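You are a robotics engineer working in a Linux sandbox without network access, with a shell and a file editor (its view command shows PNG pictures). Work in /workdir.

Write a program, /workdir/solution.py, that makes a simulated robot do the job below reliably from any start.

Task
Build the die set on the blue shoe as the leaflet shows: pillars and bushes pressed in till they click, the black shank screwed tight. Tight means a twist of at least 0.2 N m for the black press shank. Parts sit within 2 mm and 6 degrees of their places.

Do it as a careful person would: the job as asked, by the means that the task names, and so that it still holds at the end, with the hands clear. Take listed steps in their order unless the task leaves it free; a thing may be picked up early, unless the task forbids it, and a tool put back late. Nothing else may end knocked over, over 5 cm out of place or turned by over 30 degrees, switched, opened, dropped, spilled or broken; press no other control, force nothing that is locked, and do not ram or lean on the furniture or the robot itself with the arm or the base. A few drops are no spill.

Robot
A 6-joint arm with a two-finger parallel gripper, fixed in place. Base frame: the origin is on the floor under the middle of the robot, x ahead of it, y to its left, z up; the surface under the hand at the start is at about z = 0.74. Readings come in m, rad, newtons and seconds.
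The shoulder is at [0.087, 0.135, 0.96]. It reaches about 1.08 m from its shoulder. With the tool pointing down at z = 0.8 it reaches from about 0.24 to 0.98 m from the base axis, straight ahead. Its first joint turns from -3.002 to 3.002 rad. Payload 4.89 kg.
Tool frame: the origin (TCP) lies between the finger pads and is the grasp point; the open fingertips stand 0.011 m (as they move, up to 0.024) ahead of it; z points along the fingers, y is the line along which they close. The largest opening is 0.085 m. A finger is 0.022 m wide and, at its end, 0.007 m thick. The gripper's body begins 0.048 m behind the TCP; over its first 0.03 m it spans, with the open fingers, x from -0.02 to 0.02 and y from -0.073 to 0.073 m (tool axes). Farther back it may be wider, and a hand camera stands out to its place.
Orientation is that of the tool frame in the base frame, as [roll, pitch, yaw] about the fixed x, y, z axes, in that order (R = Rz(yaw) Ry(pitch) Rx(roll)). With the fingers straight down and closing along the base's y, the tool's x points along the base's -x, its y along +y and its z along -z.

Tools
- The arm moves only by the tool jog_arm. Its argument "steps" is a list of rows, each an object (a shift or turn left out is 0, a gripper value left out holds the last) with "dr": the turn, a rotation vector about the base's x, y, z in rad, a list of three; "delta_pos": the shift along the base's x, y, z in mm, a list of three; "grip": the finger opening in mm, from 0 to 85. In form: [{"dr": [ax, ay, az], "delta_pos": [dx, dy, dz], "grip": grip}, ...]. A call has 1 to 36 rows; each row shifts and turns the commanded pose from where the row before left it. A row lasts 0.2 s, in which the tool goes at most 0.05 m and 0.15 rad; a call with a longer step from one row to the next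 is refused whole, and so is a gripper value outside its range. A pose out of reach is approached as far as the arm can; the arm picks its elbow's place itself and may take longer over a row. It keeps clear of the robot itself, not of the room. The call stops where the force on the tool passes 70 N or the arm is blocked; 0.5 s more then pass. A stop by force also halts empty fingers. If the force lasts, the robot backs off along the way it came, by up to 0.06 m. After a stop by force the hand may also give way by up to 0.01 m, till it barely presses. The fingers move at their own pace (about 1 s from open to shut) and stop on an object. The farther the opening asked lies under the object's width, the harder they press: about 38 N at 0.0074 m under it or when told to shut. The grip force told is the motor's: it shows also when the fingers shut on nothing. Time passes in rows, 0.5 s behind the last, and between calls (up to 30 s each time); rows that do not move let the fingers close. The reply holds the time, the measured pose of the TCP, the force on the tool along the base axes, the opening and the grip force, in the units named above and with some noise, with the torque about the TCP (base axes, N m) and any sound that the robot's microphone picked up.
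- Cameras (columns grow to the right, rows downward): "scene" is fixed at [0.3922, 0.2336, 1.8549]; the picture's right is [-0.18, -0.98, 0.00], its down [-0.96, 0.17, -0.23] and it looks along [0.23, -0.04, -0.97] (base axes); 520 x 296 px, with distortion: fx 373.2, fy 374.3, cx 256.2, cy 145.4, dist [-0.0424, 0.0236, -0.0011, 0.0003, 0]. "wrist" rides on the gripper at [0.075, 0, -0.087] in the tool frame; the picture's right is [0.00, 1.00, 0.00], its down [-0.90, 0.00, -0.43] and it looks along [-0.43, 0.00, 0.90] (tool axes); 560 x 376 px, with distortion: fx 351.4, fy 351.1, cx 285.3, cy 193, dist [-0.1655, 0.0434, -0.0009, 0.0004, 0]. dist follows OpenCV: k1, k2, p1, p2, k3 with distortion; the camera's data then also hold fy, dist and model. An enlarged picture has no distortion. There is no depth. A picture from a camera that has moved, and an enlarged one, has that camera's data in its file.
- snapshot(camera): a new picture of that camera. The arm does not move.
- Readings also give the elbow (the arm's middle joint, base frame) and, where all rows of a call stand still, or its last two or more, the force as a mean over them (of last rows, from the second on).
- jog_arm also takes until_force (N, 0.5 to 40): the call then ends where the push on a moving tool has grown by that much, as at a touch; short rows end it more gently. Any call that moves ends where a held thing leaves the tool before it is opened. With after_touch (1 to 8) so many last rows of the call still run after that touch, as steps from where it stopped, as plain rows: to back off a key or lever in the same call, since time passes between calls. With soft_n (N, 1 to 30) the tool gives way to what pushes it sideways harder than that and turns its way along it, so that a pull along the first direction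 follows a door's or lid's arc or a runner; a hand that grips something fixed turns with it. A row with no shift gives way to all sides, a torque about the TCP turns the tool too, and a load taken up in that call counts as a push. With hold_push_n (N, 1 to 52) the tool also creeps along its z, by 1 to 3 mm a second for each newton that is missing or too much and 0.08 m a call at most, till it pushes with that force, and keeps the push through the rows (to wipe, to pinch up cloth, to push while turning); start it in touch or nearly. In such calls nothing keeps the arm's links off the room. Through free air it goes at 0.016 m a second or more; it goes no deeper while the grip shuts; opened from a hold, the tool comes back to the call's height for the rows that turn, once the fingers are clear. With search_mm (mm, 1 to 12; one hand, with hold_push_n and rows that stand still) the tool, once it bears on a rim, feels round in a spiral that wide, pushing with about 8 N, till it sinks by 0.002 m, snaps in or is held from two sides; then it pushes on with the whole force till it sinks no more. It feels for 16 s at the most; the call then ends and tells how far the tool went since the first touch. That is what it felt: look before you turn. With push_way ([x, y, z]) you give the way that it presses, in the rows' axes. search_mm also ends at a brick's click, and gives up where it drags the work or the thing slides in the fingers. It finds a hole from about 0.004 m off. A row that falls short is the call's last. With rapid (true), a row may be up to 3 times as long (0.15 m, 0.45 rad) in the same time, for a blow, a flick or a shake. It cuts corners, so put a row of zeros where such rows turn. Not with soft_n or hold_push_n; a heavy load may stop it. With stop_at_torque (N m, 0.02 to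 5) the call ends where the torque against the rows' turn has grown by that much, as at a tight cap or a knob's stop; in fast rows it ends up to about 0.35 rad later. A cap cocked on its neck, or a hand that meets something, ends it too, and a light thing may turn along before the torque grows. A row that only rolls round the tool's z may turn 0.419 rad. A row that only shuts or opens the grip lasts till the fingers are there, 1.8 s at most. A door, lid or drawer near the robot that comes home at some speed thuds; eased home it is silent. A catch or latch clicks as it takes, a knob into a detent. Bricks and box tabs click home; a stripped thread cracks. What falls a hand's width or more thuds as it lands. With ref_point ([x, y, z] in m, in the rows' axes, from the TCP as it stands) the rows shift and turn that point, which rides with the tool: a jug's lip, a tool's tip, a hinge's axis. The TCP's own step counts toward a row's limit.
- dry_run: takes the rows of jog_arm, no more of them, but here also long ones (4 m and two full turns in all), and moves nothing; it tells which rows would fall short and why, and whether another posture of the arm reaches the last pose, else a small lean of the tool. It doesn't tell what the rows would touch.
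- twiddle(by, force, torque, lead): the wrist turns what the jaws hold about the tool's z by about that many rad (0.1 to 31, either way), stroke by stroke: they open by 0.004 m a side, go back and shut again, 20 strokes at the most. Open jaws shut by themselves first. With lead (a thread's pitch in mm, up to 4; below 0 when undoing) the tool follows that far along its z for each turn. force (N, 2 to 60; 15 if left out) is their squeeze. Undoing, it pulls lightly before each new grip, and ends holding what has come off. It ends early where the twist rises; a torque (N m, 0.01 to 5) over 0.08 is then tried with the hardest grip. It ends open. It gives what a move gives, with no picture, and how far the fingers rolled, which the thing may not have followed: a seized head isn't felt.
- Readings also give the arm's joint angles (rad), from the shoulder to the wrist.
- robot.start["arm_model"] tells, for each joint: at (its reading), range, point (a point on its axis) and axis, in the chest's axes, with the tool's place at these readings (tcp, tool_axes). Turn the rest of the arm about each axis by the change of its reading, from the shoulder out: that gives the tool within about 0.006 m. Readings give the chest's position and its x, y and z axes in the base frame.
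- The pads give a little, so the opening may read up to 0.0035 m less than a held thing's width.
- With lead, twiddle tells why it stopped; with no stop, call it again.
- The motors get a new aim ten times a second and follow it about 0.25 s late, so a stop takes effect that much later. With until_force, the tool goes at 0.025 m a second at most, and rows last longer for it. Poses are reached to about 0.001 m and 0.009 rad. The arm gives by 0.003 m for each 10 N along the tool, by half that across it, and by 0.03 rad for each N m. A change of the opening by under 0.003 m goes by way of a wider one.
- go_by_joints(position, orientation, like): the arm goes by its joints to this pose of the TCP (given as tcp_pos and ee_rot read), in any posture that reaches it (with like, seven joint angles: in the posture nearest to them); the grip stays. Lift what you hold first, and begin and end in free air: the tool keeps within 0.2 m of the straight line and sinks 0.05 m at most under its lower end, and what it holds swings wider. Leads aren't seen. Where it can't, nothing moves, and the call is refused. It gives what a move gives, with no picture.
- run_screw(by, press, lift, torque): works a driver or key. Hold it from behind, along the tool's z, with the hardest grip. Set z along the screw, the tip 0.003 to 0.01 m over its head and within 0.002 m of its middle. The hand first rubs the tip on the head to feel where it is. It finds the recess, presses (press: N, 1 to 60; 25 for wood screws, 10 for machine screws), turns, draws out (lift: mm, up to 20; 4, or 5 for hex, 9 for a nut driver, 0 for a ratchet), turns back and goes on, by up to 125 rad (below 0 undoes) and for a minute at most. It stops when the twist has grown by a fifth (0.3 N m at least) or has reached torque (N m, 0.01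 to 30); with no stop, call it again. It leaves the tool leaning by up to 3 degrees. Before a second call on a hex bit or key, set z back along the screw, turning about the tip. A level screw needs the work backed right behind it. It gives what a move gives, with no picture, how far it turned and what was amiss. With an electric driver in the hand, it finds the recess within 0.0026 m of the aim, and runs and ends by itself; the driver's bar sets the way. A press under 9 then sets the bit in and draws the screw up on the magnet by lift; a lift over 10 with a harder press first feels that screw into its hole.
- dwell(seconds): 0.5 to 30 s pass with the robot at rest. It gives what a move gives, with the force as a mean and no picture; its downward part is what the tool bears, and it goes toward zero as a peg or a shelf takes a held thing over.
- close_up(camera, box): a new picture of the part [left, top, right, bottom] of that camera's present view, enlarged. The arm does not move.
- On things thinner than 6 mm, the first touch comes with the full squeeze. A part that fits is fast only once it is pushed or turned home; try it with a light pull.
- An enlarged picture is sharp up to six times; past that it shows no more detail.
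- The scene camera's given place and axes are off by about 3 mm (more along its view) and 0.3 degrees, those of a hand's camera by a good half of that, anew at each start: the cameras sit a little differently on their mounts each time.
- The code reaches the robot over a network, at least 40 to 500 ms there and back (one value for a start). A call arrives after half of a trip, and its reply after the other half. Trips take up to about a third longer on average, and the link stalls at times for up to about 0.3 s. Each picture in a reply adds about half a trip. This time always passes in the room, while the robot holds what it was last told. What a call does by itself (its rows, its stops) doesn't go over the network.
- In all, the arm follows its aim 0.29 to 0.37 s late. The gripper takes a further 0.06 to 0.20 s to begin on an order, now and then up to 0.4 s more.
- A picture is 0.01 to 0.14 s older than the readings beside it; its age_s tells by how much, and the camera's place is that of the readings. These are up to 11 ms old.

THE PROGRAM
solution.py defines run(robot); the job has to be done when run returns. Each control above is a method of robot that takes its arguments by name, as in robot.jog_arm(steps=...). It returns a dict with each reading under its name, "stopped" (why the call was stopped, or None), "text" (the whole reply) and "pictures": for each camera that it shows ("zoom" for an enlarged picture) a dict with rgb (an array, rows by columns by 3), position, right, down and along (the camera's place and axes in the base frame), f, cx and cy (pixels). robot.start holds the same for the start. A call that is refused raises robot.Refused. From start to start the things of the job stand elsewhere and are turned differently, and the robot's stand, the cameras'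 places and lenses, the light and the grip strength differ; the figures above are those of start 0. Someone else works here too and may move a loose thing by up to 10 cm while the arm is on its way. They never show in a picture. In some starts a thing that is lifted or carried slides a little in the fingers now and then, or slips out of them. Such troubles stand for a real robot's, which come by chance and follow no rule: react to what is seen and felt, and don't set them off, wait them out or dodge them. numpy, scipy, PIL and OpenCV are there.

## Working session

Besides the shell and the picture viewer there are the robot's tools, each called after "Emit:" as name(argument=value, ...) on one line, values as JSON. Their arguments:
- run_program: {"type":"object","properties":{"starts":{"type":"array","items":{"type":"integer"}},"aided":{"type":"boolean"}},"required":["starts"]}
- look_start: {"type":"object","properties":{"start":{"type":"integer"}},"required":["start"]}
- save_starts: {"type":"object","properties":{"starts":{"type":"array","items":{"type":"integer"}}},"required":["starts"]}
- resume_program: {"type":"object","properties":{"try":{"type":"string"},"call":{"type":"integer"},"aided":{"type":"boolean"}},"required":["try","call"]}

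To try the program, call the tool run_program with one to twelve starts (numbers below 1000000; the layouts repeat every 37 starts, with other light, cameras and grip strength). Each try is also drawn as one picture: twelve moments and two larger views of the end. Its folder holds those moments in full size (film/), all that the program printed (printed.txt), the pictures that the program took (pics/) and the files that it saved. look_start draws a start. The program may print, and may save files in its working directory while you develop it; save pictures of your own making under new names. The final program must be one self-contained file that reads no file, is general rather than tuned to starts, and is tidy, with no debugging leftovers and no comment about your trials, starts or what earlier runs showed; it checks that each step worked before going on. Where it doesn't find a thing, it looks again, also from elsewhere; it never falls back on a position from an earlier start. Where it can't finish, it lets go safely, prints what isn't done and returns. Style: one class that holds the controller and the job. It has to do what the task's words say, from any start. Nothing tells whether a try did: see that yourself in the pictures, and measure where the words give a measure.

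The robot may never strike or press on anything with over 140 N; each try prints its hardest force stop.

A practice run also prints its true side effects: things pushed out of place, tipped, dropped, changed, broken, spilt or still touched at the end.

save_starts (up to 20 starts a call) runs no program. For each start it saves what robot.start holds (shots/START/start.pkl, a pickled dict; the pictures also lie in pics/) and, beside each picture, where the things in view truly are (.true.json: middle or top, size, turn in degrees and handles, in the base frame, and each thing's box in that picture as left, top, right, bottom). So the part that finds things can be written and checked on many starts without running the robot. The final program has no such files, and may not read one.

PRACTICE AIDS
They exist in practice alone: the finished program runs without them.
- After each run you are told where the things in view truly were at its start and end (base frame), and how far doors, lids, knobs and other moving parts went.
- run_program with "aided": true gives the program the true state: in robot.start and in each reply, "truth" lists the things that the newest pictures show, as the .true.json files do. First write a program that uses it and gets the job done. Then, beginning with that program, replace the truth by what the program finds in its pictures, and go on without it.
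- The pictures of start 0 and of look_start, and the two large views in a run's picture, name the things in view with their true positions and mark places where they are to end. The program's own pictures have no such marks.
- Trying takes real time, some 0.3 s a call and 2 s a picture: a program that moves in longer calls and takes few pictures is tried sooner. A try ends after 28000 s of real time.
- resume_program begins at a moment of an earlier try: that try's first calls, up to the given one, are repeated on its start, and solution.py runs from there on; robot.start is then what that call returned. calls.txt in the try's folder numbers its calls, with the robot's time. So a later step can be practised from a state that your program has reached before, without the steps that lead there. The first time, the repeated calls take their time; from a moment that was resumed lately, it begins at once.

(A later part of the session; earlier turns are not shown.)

```bash
cd /workdir; sed -n 1,320p src/f_job.py
```

```text
    # ---------------------------------------------------------------- handling

    def approach_cost(self, tool, opening, target=None):
        """The hazard of coming to a pose along the fingers."""
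        worst = 0
        for distance in (0, 0.04, 0.08):
            if worst < BLOCKED:
                worst = max(worst, self.hazard(backed(tool, distance), opening, target=target))
        return worst

    def plan_grasp(self, part, purpose):
        """The best way to take hold of a part; purpose gives the cost of having it in the fingers like that."""
        kind, step, frame = part.kind, STEPS[part.kind], self.frame_of(part)
        standing, options = kind in PLATES or is_upright(frame), []
        frames = [frame] + [overturned(kind, frame)] * (kind in REVERSIBLE and not standing)
        for frame, spin in product(frames, (0, np.pi) if kind in PLATES else np.arange(24) * np.pi / 12):
            based = frame @ upright(0, 0, 0, spin)
            for pitch in np.arange(-26, 27) * 0.1 if abs(based[2, 1]) < (0.5 if kind in PLATES else 0.14) else ():
                axes = based[:3, :3] @ tool_rotation(0, pitch)
                if tilt_of(axes) > 0.87:
                    continue
                cost = 3 * (pitch ** 2 + tilt_of(axes) ** 2) + 0.04 * angle_between(axes, self.aim)
                for more, hold in holds(kind, pitch, None if standing else axes[2, ::2]):
                    tool = based @ inverse(in_fingers(kind, *hold))
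                    if lowest_tip(tool, step.width) > TABLE + 1.5 * MM:
                        options += [(cost + more + 0.1 * (14 - play),
                                     Record(tool=tool, hold=hold, frame=based, opening=step.width + play * MM))
                                    for play in (14, 8, 5)]
        costs = {}

        def surcharge(grasp):
            cost = self.approach_cost(grasp.tool, grasp.opening, part)
            if cost >= BLOCKED or not self.posture(raised(grasp.tool, 0.03)).reached:
                return BLOCKED
            key = tuple(grasp.hold.round(4))
            if key not in costs:
                costs[key] = purpose(in_fingers(kind, *grasp.hold))
            return cost + costs[key] + sum(np.linalg.norm(tool[:3, 3] - grasp.tool[:3, 3]) < 6 * MM
                                           and angle_between(tool, grasp.tool) < 0.4 for tool in self.fumbled)
        grasp, cost = cheapest(options, surcharge)
        self.note('grasp', kind, cost, grasp and grasp.hold / MM, grasp and grasp.opening / MM, quiet=cost < 0.5)  #D
        return grasp

    def pick(self, part, purpose=lambda frame: 0.0):
        """Takes a part and lifts it clear. Tells whether there was a way to take hold of it."""
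        kind, step = part.kind, STEPS[part.kind]
        height = height_of(kind) - step.hold
        grasp = self.plan_grasp(part, purpose)
        self.locate(part, grasp and backed(grasp.tool, height + 0.07))
        grasp = self.plan_grasp(part, purpose)
        if grasp is None:
            return False
        self.travel(backed(grasp.tool, height + 0.04), grip=grasp.opening)
        self.glide(backed(grasp.tool, height + 0.012), step=0.015)
        part.frame = grasp.frame
        self.expect(part)
        self.fumbled.append(grasp.tool)
        if self.glide(grasp.tool, step=0.005, until_force=10):
            self.settle(grasp.tool, within=0.7 * MM)
            self.set_grip(0)
        self.say('gripped')  #D
        if abs(self.opening - step.width) > 3.5 * MM or self.grip_force < 10:
            self.set_grip(grasp.opening)
            raise Setback(f'the fingers did not close on the {kind}')
        self.fumbled.pop()
        view = self.look(self.points_of(part), 4 * MM)
        frame, measured = self.measure(part, [view], 2 * MM)
        local = inverse(self.tool) @ (frame if measured > 0.48 else grasp.frame)
        x, _, z = apply(local, UP * step.hold)
        part.hold = np.array([x, z, np.arctan2(-local[0, 2], -local[2, 2])])
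        self.held, part.frame, part.misses = part, in_fingers(kind, *part.hold), 0
        part.seen, quality = self.fit_hold(view, part.hold)
        self.note('ref', (part.seen - part.hold) / MM, measured, quality, 'hold', part.hold / MM)  #D
        if quality > measured + 0.2 and self.differs(part.seen, part.hold):
            part.hold, part.frame = part.seen, in_fingers(kind, *part.seen)
        self.lift_clear()
        self.check_hold()
        return True

    def lift_clear(self):
        """Lifts the held part straight up till it is free of whatever it stood in or round."""
        rise = next((rise for rise in np.arange(0.024, 0.12, 0.008)
                     if self.hazard(raised(self.aim, rise), self.opening, loaded=True) < BLOCKED), 0.024)
        self.glide(raised(self.aim, rise + 0.008), step=0.008)

    def fit_hold(self, view, hold, freedom=1.0, spans=()):
        """Fits the held part's place between the pads to a picture, after searches over the spans if any."""
        sights = self.sights([view], self.held)

        def place(values):
            return self.tool @ pose((0, values[3], 0)) @ in_fingers(self.held.kind, *values[:3])
        values = np.r_[hold, 0.0]
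        for span in spans:
            ranges = [(span / 2, span / 10), (span, span / 10), (25 * span, 3 * span), (0, 1)]
            values = self.search(sights, place, values, ranges, span / 14)[0]
        spread = np.r_[np.multiply((0.7 * MM, 3 * MM, 0.03), freedom), 0.3 * MM]
        values, quality = self.polish(sights, place, values, spread, (4, 3, 2, 1.5, 1) if freedom == 1 else (1.5, 1))
        return values[:3], quality

    def differs(self, seen, hold):
        """Whether a fit of the held part differs from a hold by more than its noise, which is large for a coil."""
        noise = np.array([0.5 * MM, 0.8 * MM, 0.03]) * (5 if self.held.kind == 'spring' else 1)
        return (np.abs(seen - hold) > noise).any()

    def check_grip(self):
        part = self.held
        if part and abs(self.opening - STEPS[part.kind].width) > 3.5 * MM:
            self.lose(part)
            raise Setback(f'the {part.kind} has slipped out of the fingers')

    def check_hold(self):
        """Makes sure that the part is still in the fingers, and follows it if it has slid."""
        self.check_grip()
        part = self.held
        view = self.look(self.points_of(part))
        unmoved = self.fit_hold(view, part.seen, freedom=0.03)[1]
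        seen, quality = self.fit_hold(view, part.seen)
        if quality < 0.6:
            farther = self.fit_hold(view, part.seen, spans=(14 * MM, 4 * MM))
            seen, quality = farther if farther[1] > quality + 0.08 else (seen, quality)
        slid = quality > max(0.38, unmoved + 0.15) and self.differs(seen, part.seen)
        self.note('SLID' if slid else 'hold', part.kind, (seen - part.seen) / MM, unmoved, quality, views=[view], sights=self.sights([view], part), frame=self.tool @ in_fingers(part.kind, *seen), quiet=not slid and unmoved > 0.45)  #D
        if slid:
            part.hold, part.seen = part.hold + seen - part.seen, seen
            part.frame = in_fingers(part.kind, *part.hold)

    def let_go(self, opening, frame, carrier=None):
        """Takes the load off the held part, opens and backs away; the part is then taken to be in this frame."""
        if np.linalg.norm(self.force) > 4:
            self.glide(self.tool)
        self.set_grip(opening)
        part, self.held = self.held, None
        part.frame, part.carrier = frame, carrier
        self.withdraw(height_of(part.kind) - STEPS[part.kind].hold + 0.03)

    def withdraw(self, distance):
        self.glide(backed(self.aim, 0.01), backed(self.aim, distance), step=0.02)

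    def free_spots(self, kind):
        """Places within easy reach where a part would stand well apart from everything else."""
        grid = product(np.arange(self.front, 0.85, 0.02), np.arange(-0.5, 0.5, 0.02))
        spots = np.array([(x, y, TABLE + 5 * MM) for x, y in grid if 0.55 < np.hypot(x, y) < 0.85])
        gaps = cv2.distanceTransform((self.clutter == 0).astype(np.uint8), cv2.DIST_L2, 5) * CELL
        gaps = np.minimum(gaps[cells_of(spots)], distance_to(self.bodies(self.resting()), spots)) - radius_of(kind)
        costs = 30 * np.maximum(0.07 - gaps, 0) + np.linalg.norm(spots - self.tool[:3, 3], axis=1)
        return [(costs[k], spots[k]) for k in np.argsort(costs)[:12] if gaps[k] > 5 * MM]

    def set_down(self):
        """Puts the held part on a free spot, upright if the hand can turn it that far."""
        part, options = self.held, []
        opening = STEPS[part.kind].width + 14 * MM
        for (cost, spot), rest, spin, yaw in product(self.free_spots(part.kind), rests(part.kind), (0, np.pi),
                                                     np.arange(12) * np.pi / 6):
            frame = self.laid(part, rest, spot, TABLE, yaw) @ upright(0, 0, 0, spin)
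            tool = frame @ inverse(part.frame)
            if tilt_of(tool) < 1.12:
                options.append((cost + 6 * (1 - rest[2, 2]) + 0.05 * angle_between(tool, self.aim), frame))

        def setting(frame):
            tool = frame @ inverse(part.frame)
            return raised(tool, max(0.0, TABLE + MM - lowest_tip(tool, self.opening)))
        frame = cheapest(options, lambda frame: max(self.approach_cost(setting(frame), opening),
                                                    self.hazard(raised(setting(frame), 0.03), opening)))[0]
        if frame is None:
            raise Setback(f'there is no free spot for the {part.kind}')
        self.travel(raised(setting(frame), 0.02))
        self.check_hold()
        near = raised(setting(frame), 4 * MM)
        self.glide(near, step=0.008)
        self.settle(near, part.frame[:3, 3], within=MM)
        self.glide(raised(self.aim, -12 * MM), step=0.001, until_force=2.5)
        self.check_grip()
        self.say('set down')  #D
        self.let_go(opening, frame)

    def touch_poses(self, point, opening):
        """Poses, with costs, in which the fingertips bear on a point from above."""
        options = []
        for yaw, lean in product(np.arange(12) * np.pi / 6, (0, 0.2, 0.4, 0.55, 0.7)):
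            rotation = tool_rotation(yaw, lean)
            tool = pose(point - rotation @ (11 * MM * (lean > 0), 0, fingertip(opening)), rotation)
            options.append((6 * lean ** 2 + 0.04 * angle_between(tool, self.aim), tool))
        return options

    def touch(self, tool, opening, force, proud=0.0):
        """Comes down with the fingertips on something that may stand this proud of a pose, and presses on it."""
        self.travel(raised(tool, proud + 0.025), grip=opening)
        self.glide(raised(tool, proud + 0.012), step=0.01)
        self.settle(raised(tool, proud + 0.012), within=0.7 * MM)
        self.glide(raised(self.aim, -proud - 0.016), step=0.004, until_force=4)
        self.bear_down(force)

    def bear_down(self, force):
        for _ in range(4):
            self.push_down(force)
            if self.force[2] > force / 2:
                break

    def drag(self, part):
        """Slides a part that can't be gripped where it lies to a nearer and freer place, with a fingertip on it."""
        middle, points, options = middle_of(part.kind, part.frame), self.points_of(part) + 3 * MM * UP, []
        opening, force = (20 * MM, 14) if part.kind in PLATES else (0.0, 5)
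        others = [other for other in self.resting() if self.root_of(other) is not part]
        line = middle + np.outer(np.arange(0, 0.06, 0.2 * MM), UP)
        crown = line[distance_to(self.bodies([part]), line) < 0][-1]
        least = np.clip(distance_to(self.bodies(others), points).min(), -MM, 8 * MM) - MM
        for heading, distance in product(np.arange(16) * np.pi / 8, (0.04, 0.08, 0.12, 0.16)):
            way = np.array([np.cos(heading), np.sin(heading), 0])
            x, y, _ = middle + distance * way
            swept = np.vstack([points + step * way for step in np.arange(0, distance + MM, 0.01)])
            if x > self.front and np.hypot(x, y) < 0.95 and distance_to(self.bodies(others), swept).min() > least:
                cost = (40 * max(0.0, np.hypot(x, y) - 0.9) + 4 * distance
                        + self.crowding(swept, np.zeros(len(swept)), 1, [])
                        + 3 * self.crowding(points + distance * way, np.zeros(len(points)), 0.02, others))
                options += [(cost + more, (tool, distance * way))
                            for more, tool in self.touch_poses(crown + opening / 2 * way, opening)]

        def hazard(plan):
            tool, shift = plan
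            return max(self.hazard(pose(share * shift + rise * UP) @ tool, opening, target=part)
                       for share, rise in ((0, 0.025), (0, 3 * MM), (0.5, 0), (1, 0)))
        plan = cheapest(options, hazard)[0]
        if plan is None:
            raise Setback(f'the {part.kind} can neither be gripped nor slid')
        self.touch(plan[0], opening, force)
        self.say('touch')  #D
        count = int(np.linalg.norm(plan[1]) / (6 * MM))
        self.push_down(force, [plan[1] / count] * count)
        self.say('dragged')  #D
        part.frame = pose(plan[1]) @ part.frame
        self.glide(raised(self.tool, 0.04), step=0.02)
        self.lose(part)
        self.find_strays()

    def move_aside(self, part):
        if self.pick(part):
            self.set_down()
        else:
            self.drag(part)

    def neighbours(self, part, within):
        """The loose parts of the job that come within a distance of a part, the nearest first."""
        body = self.bodies([part])
        gaps = [(distance_to(body, self.points_of(other)).min(), other) for other in self.resting()
                if other.carrier is None and other.kind in STEPS and other is not self.root_of(part)]
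        return [other for gap, other in sorted(gaps, key=lambda pair: pair[0]) if gap < within]

    def lying_on(self, part):
        """The loose parts that rest on a plate, or on what is seated on it."""
        if part.kind not in PLATES:
            return []
        foot = part.frame[2, 3]
        return [other for member in self.family(part) for other in self.neighbours(member, 3 * MM)
                if self.points_of(other)[:, 2].max() > foot + height_of(part.kind)
                and (other.kind not in PLATES or other.frame[2, 3] > foot + 2 * MM)]

    def make_room(self, part):
        """Deals with a part that the fingers can't get at: takes its nearest neighbour away, or slides it."""
        near = [other for other in self.neighbours(part, 0.03) if other.kind not in PLATES or part.kind not in PLATES]
        if near and np.hypot(*part.frame[:2, 3]) < 0.95 and self.pick(near[0]):
            self.set_down()
        else:
            self.drag(part)

    # ---------------------------------------------------------------- the job

    def plan_seat(self, kind, carrier, spot, in_hand):
        """How to seat a part that lies like this in the hand; None if it can't be seated so."""
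        step, base, options = STEPS[kind], self.frame_of(carrier), []
        if kind == 'shank' and (in_hand[2, 2] > -0.997 or abs(in_hand[0, 3]) > 3 * MM):
            return None
        spins = (0, np.pi) if kind in PLATES else np.arange(24) * np.pi / 12
        for spin, play, sooner in product(spins, (14, 8), (0, 4 * MM) if kind == 'spring' else (0,)):
            slot = upright(*np.multiply(spot, MM), step.level, spin)
            tool = base @ slot @ inverse(in_hand)
            short = sooner + max(0.0, base[2, 3] + step.face + MM - lowest_tip(tool, step.width))
            if (tilt_of(tool) < 0.92 and short < step.entry - 3 * MM
                    and self.posture(raised(tool, step.entry + 0.025)).reached):
                roll = abs(wrap(yaw_of(tool) - np.pi - self.posture(tool).heading))
                detour = roll if kind == 'shank' else 0.04 * angle_between(tool, self.aim)
                plan = Record(slot=slot, short=short, tool=raised(tool, short), opening=step.width + play * MM)
                options.append((0.1 * (14 - play) + 30 * short + 2 * (sooner > 0) + detour, plan))
        return cheapest(options, lambda plan: max(self.approach_cost(plan.tool, plan.opening),
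                                                  self.hazard(raised(plan.tool, 0.03), plan.opening)))[0]

    def take(self, kind, carrier, spot):
        """Gets a part of this kind into the fingers in such a way that it can be seated."""
        def seatable(in_hand):
            return self.plan_seat(kind, carrier, spot, in_hand) is not None
        for _ in range(8):
            if self.held and self.held.kind == kind and self.held.misses < 2 and seatable(self.held.frame):
                return
            if self.held:
                self.set_down()
            part = self.find(kind)
            hindrances = [other for other in self.lying_on(self.root_of(carrier)) + self.lying_on(part)
                          if other is not part]
            if hindrances:
                self.move_aside(hindrances[0])
            elif carrier.kind in STEPS and not is_upright(self.frame_of(carrier)):
                self.move_aside(carrier)
            elif not self.pick(part, lambda in_hand: 0 if seatable(in_hand) else 4):
                self.make_room(part)
        raise Setback(f'the {kind} cannot be taken in a way that lets it be seated')

    def offer(self, carrier, spot):
        """Brings the held part to just above its place. Gives the plan for seating it."""
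        part, step = self.held, STEPS[self.held.kind]

        def plan_now():
            plan = self.plan_seat(part.kind, carrier, spot, part.frame)
            if plan is None:
                raise Setback(f'the {part.kind} cannot be seated as it lies in the fingers')
            return plan

        def above(rise):
            return raised(self.frame_of(carrier) @ plan.slot @ inverse(part.frame), step.entry + rise)
        plan = plan_now()
        self.locate(self.root_of(carrier), above(0.025))
```

```bash
cd /workdir; sed -n 320,620p src/f_job.py; cat src/b_models.py; cat src/y_debug.py src/z_tail.py
```

```text
        self.locate(self.root_of(carrier), above(0.025))
        plan = plan_now()
        self.travel(above(0.02))
        in_hand = part.frame
        self.check_hold()
        if part.frame is not in_hand:
            plan = plan_now()
            self.travel(above(0.02))
        self.expect(self.root_of(carrier))
        self.glide(above(3 * MM), step=0.008)
        self.settle(above(3 * MM), part.frame[:3, 3])
        self.note('slot', part.kind, (self.frame_of(carrier) @ plan.slot)[:3, 3] / MM, 'short', plan.short / MM)  #D
        self.say('above')  #D
        return plan

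    def gap(self, carrier, plan):
        """How far the held part is above its seat."""
        self.check_grip()
        return self.frame_of(self.held)[2, 3] - (self.frame_of(carrier) @ plan.slot)[2, 3]

    def ease_in(self, carrier, plan):
        """Lowers the held plate along its guides in steps so short that it barely presses, giving way to what it
        meets; a light push from the side would loosen its bushes."""
        self.jog([STILL] * 4)
        free = np.r_[self.force, self.moment[2]]
        for _ in range(80):
            gap = self.gap(carrier, plan)
            *aside, push, twist = np.r_[self.force, self.moment[2]] - free
            if gap < (2.5 if push > 2.5 else 1) * MM:
                break
            threaded = gap < STEPS[self.held.kind].entry - 6 * MM
            pace = np.clip(gap / MM / 2, 1, 2.5) if threaded else 0.6
            shift = np.r_[np.clip(np.multiply(aside, 0.25), -0.4, 0.4) * (np.hypot(*aside) > 0.5),
                          np.interp(push, (0.7, 2.5, 5), (-pace, -pace / 6, 0.3))] * MM
            yaw = np.clip(0.04 * twist, -0.005, 0.005) * (abs(twist) > 0.06)
            self.note('  ease', self.frame_of(self.held)[:3, 3] / MM, np.r_[aside, push], twist, self.loosened, quiet=abs(push) < 1.5 and np.hypot(*aside) < 1.5)  #D
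            self.glide(pose(self.aim[:3, 3] + shift, turn(UP * yaw) @ self.aim[:3, :3]), step=0.0013, rest=4)
        self.say('eased %d' % _)  #D

    def sink(self, carrier, plan, allowed, force):
        """Lowers the held part into its place and pushes it on, feeling for the hole if it bears on a rim.
        Gives the gap that is left, and whether it had to feel."""
        part, searches = self.held, 0
        for _ in range(5):
            if self.gap(carrier, plan) <= allowed or searches and self.force[2] > force / 3:
                break
            depth = self.gap(carrier, plan) - plan.short + 3 * MM
            self.glide(raised(self.aim, -depth), step=0.004, until_force=force / 2)
            self.push_down(force)
            self.say('pushed')  #D
            if self.gap(carrier, plan) > allowed and self.force[2] > force / 3:
                self.push_down(force + 4, search_mm=3)
                self.say('searched')  #D
                searches += 1
        self.check_hold()
        gap = self.gap(carrier, plan)
        if gap > allowed:
            part.misses += 1
            raise Setback(f'the {part.kind} stopped {gap / MM:.0f} mm above its seat')
        return gap, searches > 0

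    def seat(self, carrier, spot):
        """Puts the held part in its place."""
        part, step, clicks = self.held, STEPS[self.held.kind], self.clicks
        plan = self.offer(carrier, spot)
        if len(self.family(part)) > 1:
            self.ease_in(carrier, plan)
        allowed = min(plan.short + 5 * MM, step.entry - 3 * MM)
        gap, searched = self.sink(carrier, plan, allowed, 14 if step.clicks else 9)
        self.let_go(plan.opening, plan.slot, carrier)
        if searched:
            # Feeling for the hole may have pushed the carrier along.
            self.remeasure(self.root_of(carrier))
        self.press_home(part, max(gap, 0.0), step.clicks and self.clicks == clicks)

    def press_home(self, part, gap, till_click):
        """Presses a part down by a gap, or till it clicks, and checks it. If it won't sit, it counts as loose again."""
        clicks = self.clicks
        for force in (18, 45):
            if gap > 1.5 * MM or till_click and self.clicks == clicks:
                gap = self.press(part, force, max(gap, 0.0))
        most = max(gap, 0.0) + 0.01
        seen = self.see_gap(part, most)
        if seen is None and self.remeasure(self.root_of(part)):
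            seen = self.see_gap(part, most)
        if seen is None or gap < -4 * MM:
            self.lose(part)
        elif seen > 3.5 * MM or gap > 2.8 * MM:
            self.count_loose(part, seen)
        if part.carrier is None:
            raise Setback(f'the {part.kind} does not sit in its place')

    def press(self, part, force, proud):
        """Presses on a part with the fingertips, rocking it if it hangs on a rim, and tells how far it then stands
        above its seat."""
        opening = max(0.0, STEPS[part.kind].width - 10 * MM)
        top = apply(self.frame_of(part), UP * height_of(part.kind))
        options = self.touch_poses(top, opening)
        tool = cheapest(options, lambda tool: self.approach_cost(raised(tool, 4 * MM), opening))[0]
        if tool is None:
            return proud
        self.touch(tool, opening, 5, proud)
        for shift in MM * np.array(((-1, 0, 0), (0, 1, 0), (1, 0, 0), (0, -1, 0))):
            if self.tool[2, 3] - tool[2, 3] > 5 * MM:
                self.push_down(4, [shift] * 4 + [-shift] * 4)
                self.say('rocked')  #D
        self.bear_down(force)
        gap = self.tool[2, 3] - tool[2, 3]
        self.say('pressed %.1f' % (gap / MM))  #D
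        self.glide(raised(self.tool, 0.06), step=0.02)
        return gap

    def see_gap(self, part, most, handy=None):
        """Looks how far a part stands above the place where it is taken to be; None if it isn't seen there."""
        frame, points, unlike = self.frame_of(part), self.points_of(part), None
        spread = (0.3 * MM, 0.3 * MM, 2 * MM, 0.005, 0.003, 0.003)
        for _ in range(2):
            self.go_to_see(self.top_edges(part), backed(self.aim, 0.03) if handy is None else handy, unlike)
            sights = self.sights([self.look(np.vstack([points, points + most * UP]))], part)
            place, fits = self.slider(part, frame), []
            for rise in np.arange(3 * MM, most + 3 * MM, 8 * MM):
                values = self.search(sights, place, rise * UP, [(0, 1), (0, 1), (4 * MM, 0.4 * MM)], 0.4 * MM)[0]
                fits.append(self.polish(sights, place, np.r_[values, 0, 0, 0], spread))
            values, quality = max(fits, key=lambda fit: fit[1])
            self.note('seated', part.kind, values / MM, quality, views=[sights[0].view], sights=sights, frame=place(values))  #D
            if quality > 0.38:
                return values[2]
            unlike = self.aim
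        return None

    def twiddle(self, by, **options):
        """Turns the shank by its stem through an angle, or till it resists."""
        for _ in range(6):
            reply = self.read(self.robot.twiddle(by=float(np.clip(by, -31, 31)), force=25,
                                                 lead=PITCH_MM if by > 0 else -PITCH_MM, **options))
            self.aim = self.tool
            self.say('twiddled')  #D
            by -= reply['fingers rolled']
            if abs(by) < 1 or 'twist' in (reply['stopped'] or ''):
                break

    def wrench(self, width, earlier):
        """One stroke with the fingers on the shank's flange, in steps that get shorter as it resists, or did so in
        the earlier stroke. Gives the lasting twist that the wrist felt; single readings are too noisy for that."""
        start, felt = self.aim, [0.0] * 5
        while angle_between(self.aim, start) < 1.2 and abs(self.opening - width) < 3.5 * MM:
            step = np.interp(max(*felt[-2:], earlier), (0.6 * TIGHT, TIGHT), (0.07, 0.015))
            self.glide(pose(self.aim[:3, 3], turn(-step * UP) @ self.aim[:3, :3]))
            felt.append(self.moment[2])
            slipping = np.sum(np.greater(felt, 1.2 * TIGHT)) > 24
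            if np.median(felt[-5:]) > 2 * TIGHT or min(felt[-2:]) > 2.5 * TIGHT or slipping:
                break
        self.note('twist', angle_between(self.aim, start), np.array(felt[5:]).round(2) * 100, self.force, self.loosened)  #D
        return max(np.median(felt[-5:]), min(felt[-2:]))

    def tighten(self, shank):
        """Takes the shank by its flange, where the pads have the most leverage, and turns it on till it is tight.
        Gives the twist."""
        width, twist = 2 * radius_of('shank'), 0.0
        centre = apply(self.frame_of(shank), UP * (STEPS['shank'].entry + 1.2 * MM + fingertip(width)))
        tool = pose(centre, tool_rotation(np.arctan2(centre[1], centre[0]) + 0.6))
        self.set_grip(width + 12 * MM)
        for _ in range(8):
            self.glide(raised(tool, 6 * MM), step=0.008)
            self.glide(tool, step=0.002, until_force=5)
            self.settle(tool, within=0.5 * MM)
            self.set_grip(0)
            self.say('flange')  #D
            earlier, twist = twist, self.wrench(width, twist)
            self.set_grip(width + 12 * MM)
            if twist > 2 * TIGHT or min(twist, earlier) > 1.2 * TIGHT:
                break
        return twist

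    def screw(self, carrier, spot):
        """Sets the held shank into its hole and turns it in till it is tight. If it binds early, undoes it again."""
        part, step, plan = self.held, STEPS['shank'], self.offer(carrier, spot)
        self.sink(carrier, plan, step.entry - 2 * MM, 8)
        # Twiddling stops short of the seat, for it would bear down hard enough there to loosen a bush.
        self.twiddle(THREAD - 1.2, torque=1.25 * TIGHT)
        self.held, part.frame, part.carrier, stem = None, plan.slot, carrier, self.aim
        twist = self.tighten(part)
        self.withdraw(0.08)
        gap = self.see_gap(part, 8 * MM)
        if gap is None:
            self.lose(part)
        elif twist > 1.1 * TIGHT and gap < 2.2 * MM:
            # The twist bears on bushes and pillars, and a pop may go unheard.
            self.loosened += 1
            return
        else:
            self.travel(backed(stem, 0.05), grip=plan.opening)
            self.glide(stem, step=0.005, until_force=10)
            self.twiddle(-1.3 * THREAD)
            self.set_grip(plan.opening)
            self.count_loose(part, step.entry / 2)
        raise Setback('the shank did not come tight on its seat')

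    def open_places(self):
        """The kinds and spots of the parts that aren't seated yet, in the leaflet's order."""
        taken = [(part.kind, tuple(np.round(part.frame[:2, 3] / MM))) for part in self.parts if part.carrier]
        return [(kind, spot) for kind, step in STEPS.items() for spot in step.spots if (kind, spot) not in taken]

    def claim_stray(self, part, near=None):
        """Looks whether a missing part has fallen into one of its places, or into the one near a point.
        If so, and if its turn has come, presses it home."""
        step, places = STEPS[part.kind], self.open_places()
        carriers = [other for other in self.resting() if other.kind == step.carrier]
        for carrier, spot in product(carriers, [spot for kind, spot in places if kind == part.kind]):
            slot, gap = upright(*np.multiply(spot, MM), step.level), None
            if near is None or np.linalg.norm((self.frame_of(carrier) @ slot)[:2, 3] - near[:2]) < 0.015:
                part.frame, part.carrier = slot, carrier
                with suppress(Setback):
                    gap = self.see_gap(part, step.entry)
            if gap is None:
                part.frame, part.carrier = None, None
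                continue
            if part.kind == places[0][0] and part.kind != 'shank':
                self.press_home(part, gap + 2 * MM, step.clicks)
            else:
                self.count_loose(part, gap)
            return

    def find_strays(self):
        """Looks for the parts that have gone missing: where that happened, on the bench, and in their places."""
        strays = [part for part in self.missing() if part.last is not None]
        for part in strays:
            if part.kind in STEPS and self.held is None:
                self.claim_stray(part, part.last)
        if any(part.frame is None for part in strays):
            self.take_stock()
        for part in strays:
            if part.kind in STEPS and self.held is None and part.frame is None:
                self.claim_stray(part)

    def press_again(self):
        """Presses the clicking parts home once more, for one may have popped loose."""
        loosened = self.loosened
        for part in reversed(self.resting()):
            if part.carrier and STEPS[part.kind].clicks:
                self.locate(self.root_of(part))
                self.press_home(part, 3 * MM, False)
        self.loosened -= loosened

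    def recover(self):
        """After a setback: notes whether the part is still in the hand, and backs away."""
        with suppress(Setback):
            self.check_grip()
        self.aim = self.tool
        if self.held:
            self.lift_clear()
        elif self.tool[2, 3] < TABLE + 0.18:
            self.withdraw(0.05)

    def build(self):
        """Works through the open places, and tries again after each setback."""
        self.take_stock()
        self.front = min([0.6] + [self.frame_of(part)[0, 3] + 0.02 for part in self.resting()])
        setbacks = Counter()
        while self.open_places() or self.loosened:
            try:
                self.find_strays()
                level = all(is_upright(self.frame_of(part)) for part in self.resting() if part.carrier)
                if self.loosened and level and self.held is None:
                    self.press_again()
                for kind, spot in self.open_places()[:1]:
                    carrier = self.find(STEPS[kind].carrier, loose=False)
                    self.sabotage(kind, carrier, spot)  #D
                    self.take(kind, carrier, spot)
                    if (kind, spot) in self.open_places()[:1]:
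                        (self.screw if kind == 'shank' else self.seat)(carrier, spot)
            except (Setback, self.robot.Refused) as setback:
                print(f'Setback: {setback}.')
                self.note('SETBACK', setback)  #D
                self.recover()
                setbacks[len(self.open_places())] += 1
                if max(setbacks.values()) > 10:
                    raise Impasse('too many setbacks') from setback

    def finish(self):
        """Puts down whatever is still held and takes the hand away."""
        try:
            if self.held:
                self.set_down()
            self.travel(self.home)
        except (Setback, self.robot.Refused) as setback:
            print(f'While clearing away: {setback}.')
            self.recover()

    def run(self):
        try:
            self.build()
            print('The die set is built.')
        except (Impasse, Setback, self.robot.Refused) as reason:
            print(f'Stopped: {reason}. Not done:', ', '.join(kind for kind, _ in self.open_places()))
        self.finish()

# Shapes in mm, each standing on z = 0. A turned part has an outline of (radius, z) corners and the
# rims of its bore; a plate has a size, a corner radius and holes (x, y, radius, chamfer).
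PILLAR_HOLES = ((-66, 0), (66, 0))
DOWEL_HOLES = ((-34, -14), (34, 14))
PUNCH_HOLES = ((-14, 0), (14, 0))
SHAPES = {
    'pillar': dict(outline=((7, 0), (8, 1), (8, 111), (7, 112))),
    'dowel': dict(outline=((4.2, 0), (5, 0.8), (5, 43.2), (4.2, 44))),
    'insert': dict(outline=((7.1, 0), (8, 0.9), (8, 13.1), (7.1, 14)), bore=(4.2, 0.6)),
    'spring': dict(outline=((15.9, 0), (15.9, 48)), bore=(8.6, 0)),
    'bush': dict(outline=((10, 0), (11, 1), (11, 17), (14.5, 17), (14.5, 25.8), (13.9, 26.4)), bore=(8.3, 0.6)),
    'punch': dict(outline=((3.5, 0), (4, 0.5), (4, 43), (6.4, 43), (6.4, 49.6), (6, 50))),
    'shank': dict(outline=((4, 0), (4, 9.5), (22, 9.5), (22, 14.3), (21, 15.3), (12.5, 15.3), (12.5, 51.5),
                           (10.7, 53.3))),
    'shoe': dict(size=(180, 90, 22), corner=6, holes=[(*p, 8.2, 1) for p in PILLAR_HOLES]
                 + [(*p, 5.2, 0.9) for p in DOWEL_HOLES] + [(*p, 5, 0.9) for p in PUNCH_HOLES]),
    'die': dict(size=(90, 50, 14), corner=3, holes=[(*p, 5.4, 1) for p in DOWEL_HOLES]
                + [(*p, 8.3, 0.9) for p in PUNCH_HOLES]),
    'stripper': dict(size=(90, 50, 12), corner=3, holes=[(*p, 5.4, 1) for p in DOWEL_HOLES]
                     + [(*p, 4.4, 0.9) for p in PUNCH_HOLES]),
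    'top': dict(size=(172, 50, 18), corner=6, holes=[(*p, 11.2, 1) for p in PILLAR_HOLES]
                + [(*p, 6.8, 0.6) for p in PUNCH_HOLES] + [(0, 0, 4, 0.9)]),
    'rack': dict(size=(190, 60, 28), corner=3, holes=[]),
    'block': dict(size=(160, 60, 28), corner=3, holes=[]),
}
PLATES = tuple(kind for kind, shape in SHAPES.items() if 'size' in shape)
REVERSIBLE = ('pillar', 'dowel', 'insert', 'spring')
STANDS = ('rack', 'block')
RACKED = ('pillar', 'dowel', 'punch')
RACK_FLOOR = 10 * MM

# The leaflet's steps. In mm: the height of the seated part's foot on its carrier, how far it travels
# from the rim to there, the height of the face that the fingers must stay above, the part's width
# between the fingers, and the height above its foot at which their tips hold it.
STEPS = {kind: Record(carrier=carrier, spots=spots, clicks=kind in ('pillar', 'bush'), **{
    name: size * MM for name, size in zip(('level', 'entry', 'face', 'width', 'hold'), sizes)})
    for kind, carrier, spots, *sizes in (
        ('pillar', 'shoe', PILLAR_HOLES, 4, 18, 22, 16, 82),
        ('dowel', 'shoe', DOWEL_HOLES, 10, 12, 22, 10, 24),
        ('die', 'shoe', ((0, 0),), 22, 32, 22, 50, 3),
        ('insert', 'shoe', PUNCH_HOLES, 22, 14, 36, 16, 6.5),
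        ('stripper', 'shoe', ((0, 0),), 36, 18, 22, 50, 3),
        ('spring', 'shoe', PILLAR_HOLES, 22, 94, 22, 32, 28),
        ('bush', 'top', PILLAR_HOLES, 1.8, 16.2, 18, 29, 16),
        ('top', 'shoe', ((0, 0),), 72, 44, 22, 50, 3),
        ('punch', 'top', PUNCH_HOLES, -32, 50, 18, 13, 38),
        ('shank', 'top', ((0, 0),), 8.5, 9.5, 18, 25, 26))}

# The shank's thread: its pitch, the turn from where it takes to where the flange seats, and the twist asked for.
PITCH_MM, THREAD, TIGHT = 1.25, 8 * np.pi, 0.2

# The stretch of bench that is searched: its corner, the size of a cell, and the cells along x and y.
CORNER, CELL, CELLS = np.array([0.32, -0.76]), 1.5 * MM, (560, 960)

    def say(self, tag):
        r = self.reply
        extra = [l for l in r['text'].split('\n') if not l.startswith(('clock', 'tcp_pos', 'ee_rot', 'force', 'mean force', 'moment', 'opening', 'grip_force', 'joint', 'elbow', 'chest', 'stops so'))]
        extra = [l.replace("the force on the tool changed by as much as was asked; the commanded pose now lies on the row's line, as far along as the tool got", 'TOUCH') for l in extra]
        pos = self.frame_of(self.held)[:3, 3] if self.held else self.tool[:3, 3]
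        self.note(tag, pos / MM, self.force, r['moment'], 'open %.1f' % (r['opening'] / MM), r['grip_force'], *extra)

    def draw_map(self):
        im = cv2.applyColorMap((np.clip(self.clutter / 0.27, 0, 1) * 255).astype(np.uint8), cv2.COLORMAP_JET)
        im[self.clutter == 0] = 0
        for part in self.resting():
            for u, v in ((apply(self.frame_of(part), skin(solids(part.kind), 2 * MM))[:, :2] - CORNER) / CELL).astype(int):
                cv2.circle(im, (int(v), int(u)), 0, (255, 255, 255))
        cv2.imwrite(f'map{self.surveys}.png', im[::-1, ::-1])
        self.note('MISSING', [p.kind for p in self.parts if p.frame is None])

    def note(self, *words, views=(), sights=(), frame=None, quiet=False):
        import time
        if quiet:
            return
        text = ' '.join(np.array2string(w, precision=1, suppress_small=True) if isinstance(w, np.ndarray) else f'{w:.2f}' if isinstance(w, float) else str(w) for w in words)
        names = []
        for view in views:
            self.drawn = getattr(self, 'drawn', 0) + 1
            im = np.ascontiguousarray((255 * (view.rgb[:, :, ::-1] / 255) ** 0.75).astype(np.uint8))
            for sight in sights:
                if sight.view is view:
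                    for u, v in self.outline(sight, frame @ sight.offset).pixels:
                        im[int(round(v)), int(round(u))] = (0, 0, 255)
            cv2.putText(im, text[:70], (3, 368), 0, 0.45, (0, 255, 255), 1)
            cv2.imwrite(f'd{self.drawn:03d}.jpg', im, [cv2.IMWRITE_JPEG_QUALITY, 88])
            names.append(f'd{self.drawn:03d}')
        with open('log.txt', 'a') as f:
            f.write(f"{self.reply.get('clock', 0):6.1f} c{time.process_time():.0f} {text} {' '.join(names)}\n")

    def sabotage(self, kind, carrier, spot):
        pass


def run(robot):
    DieSetBuilder(robot).run()
```

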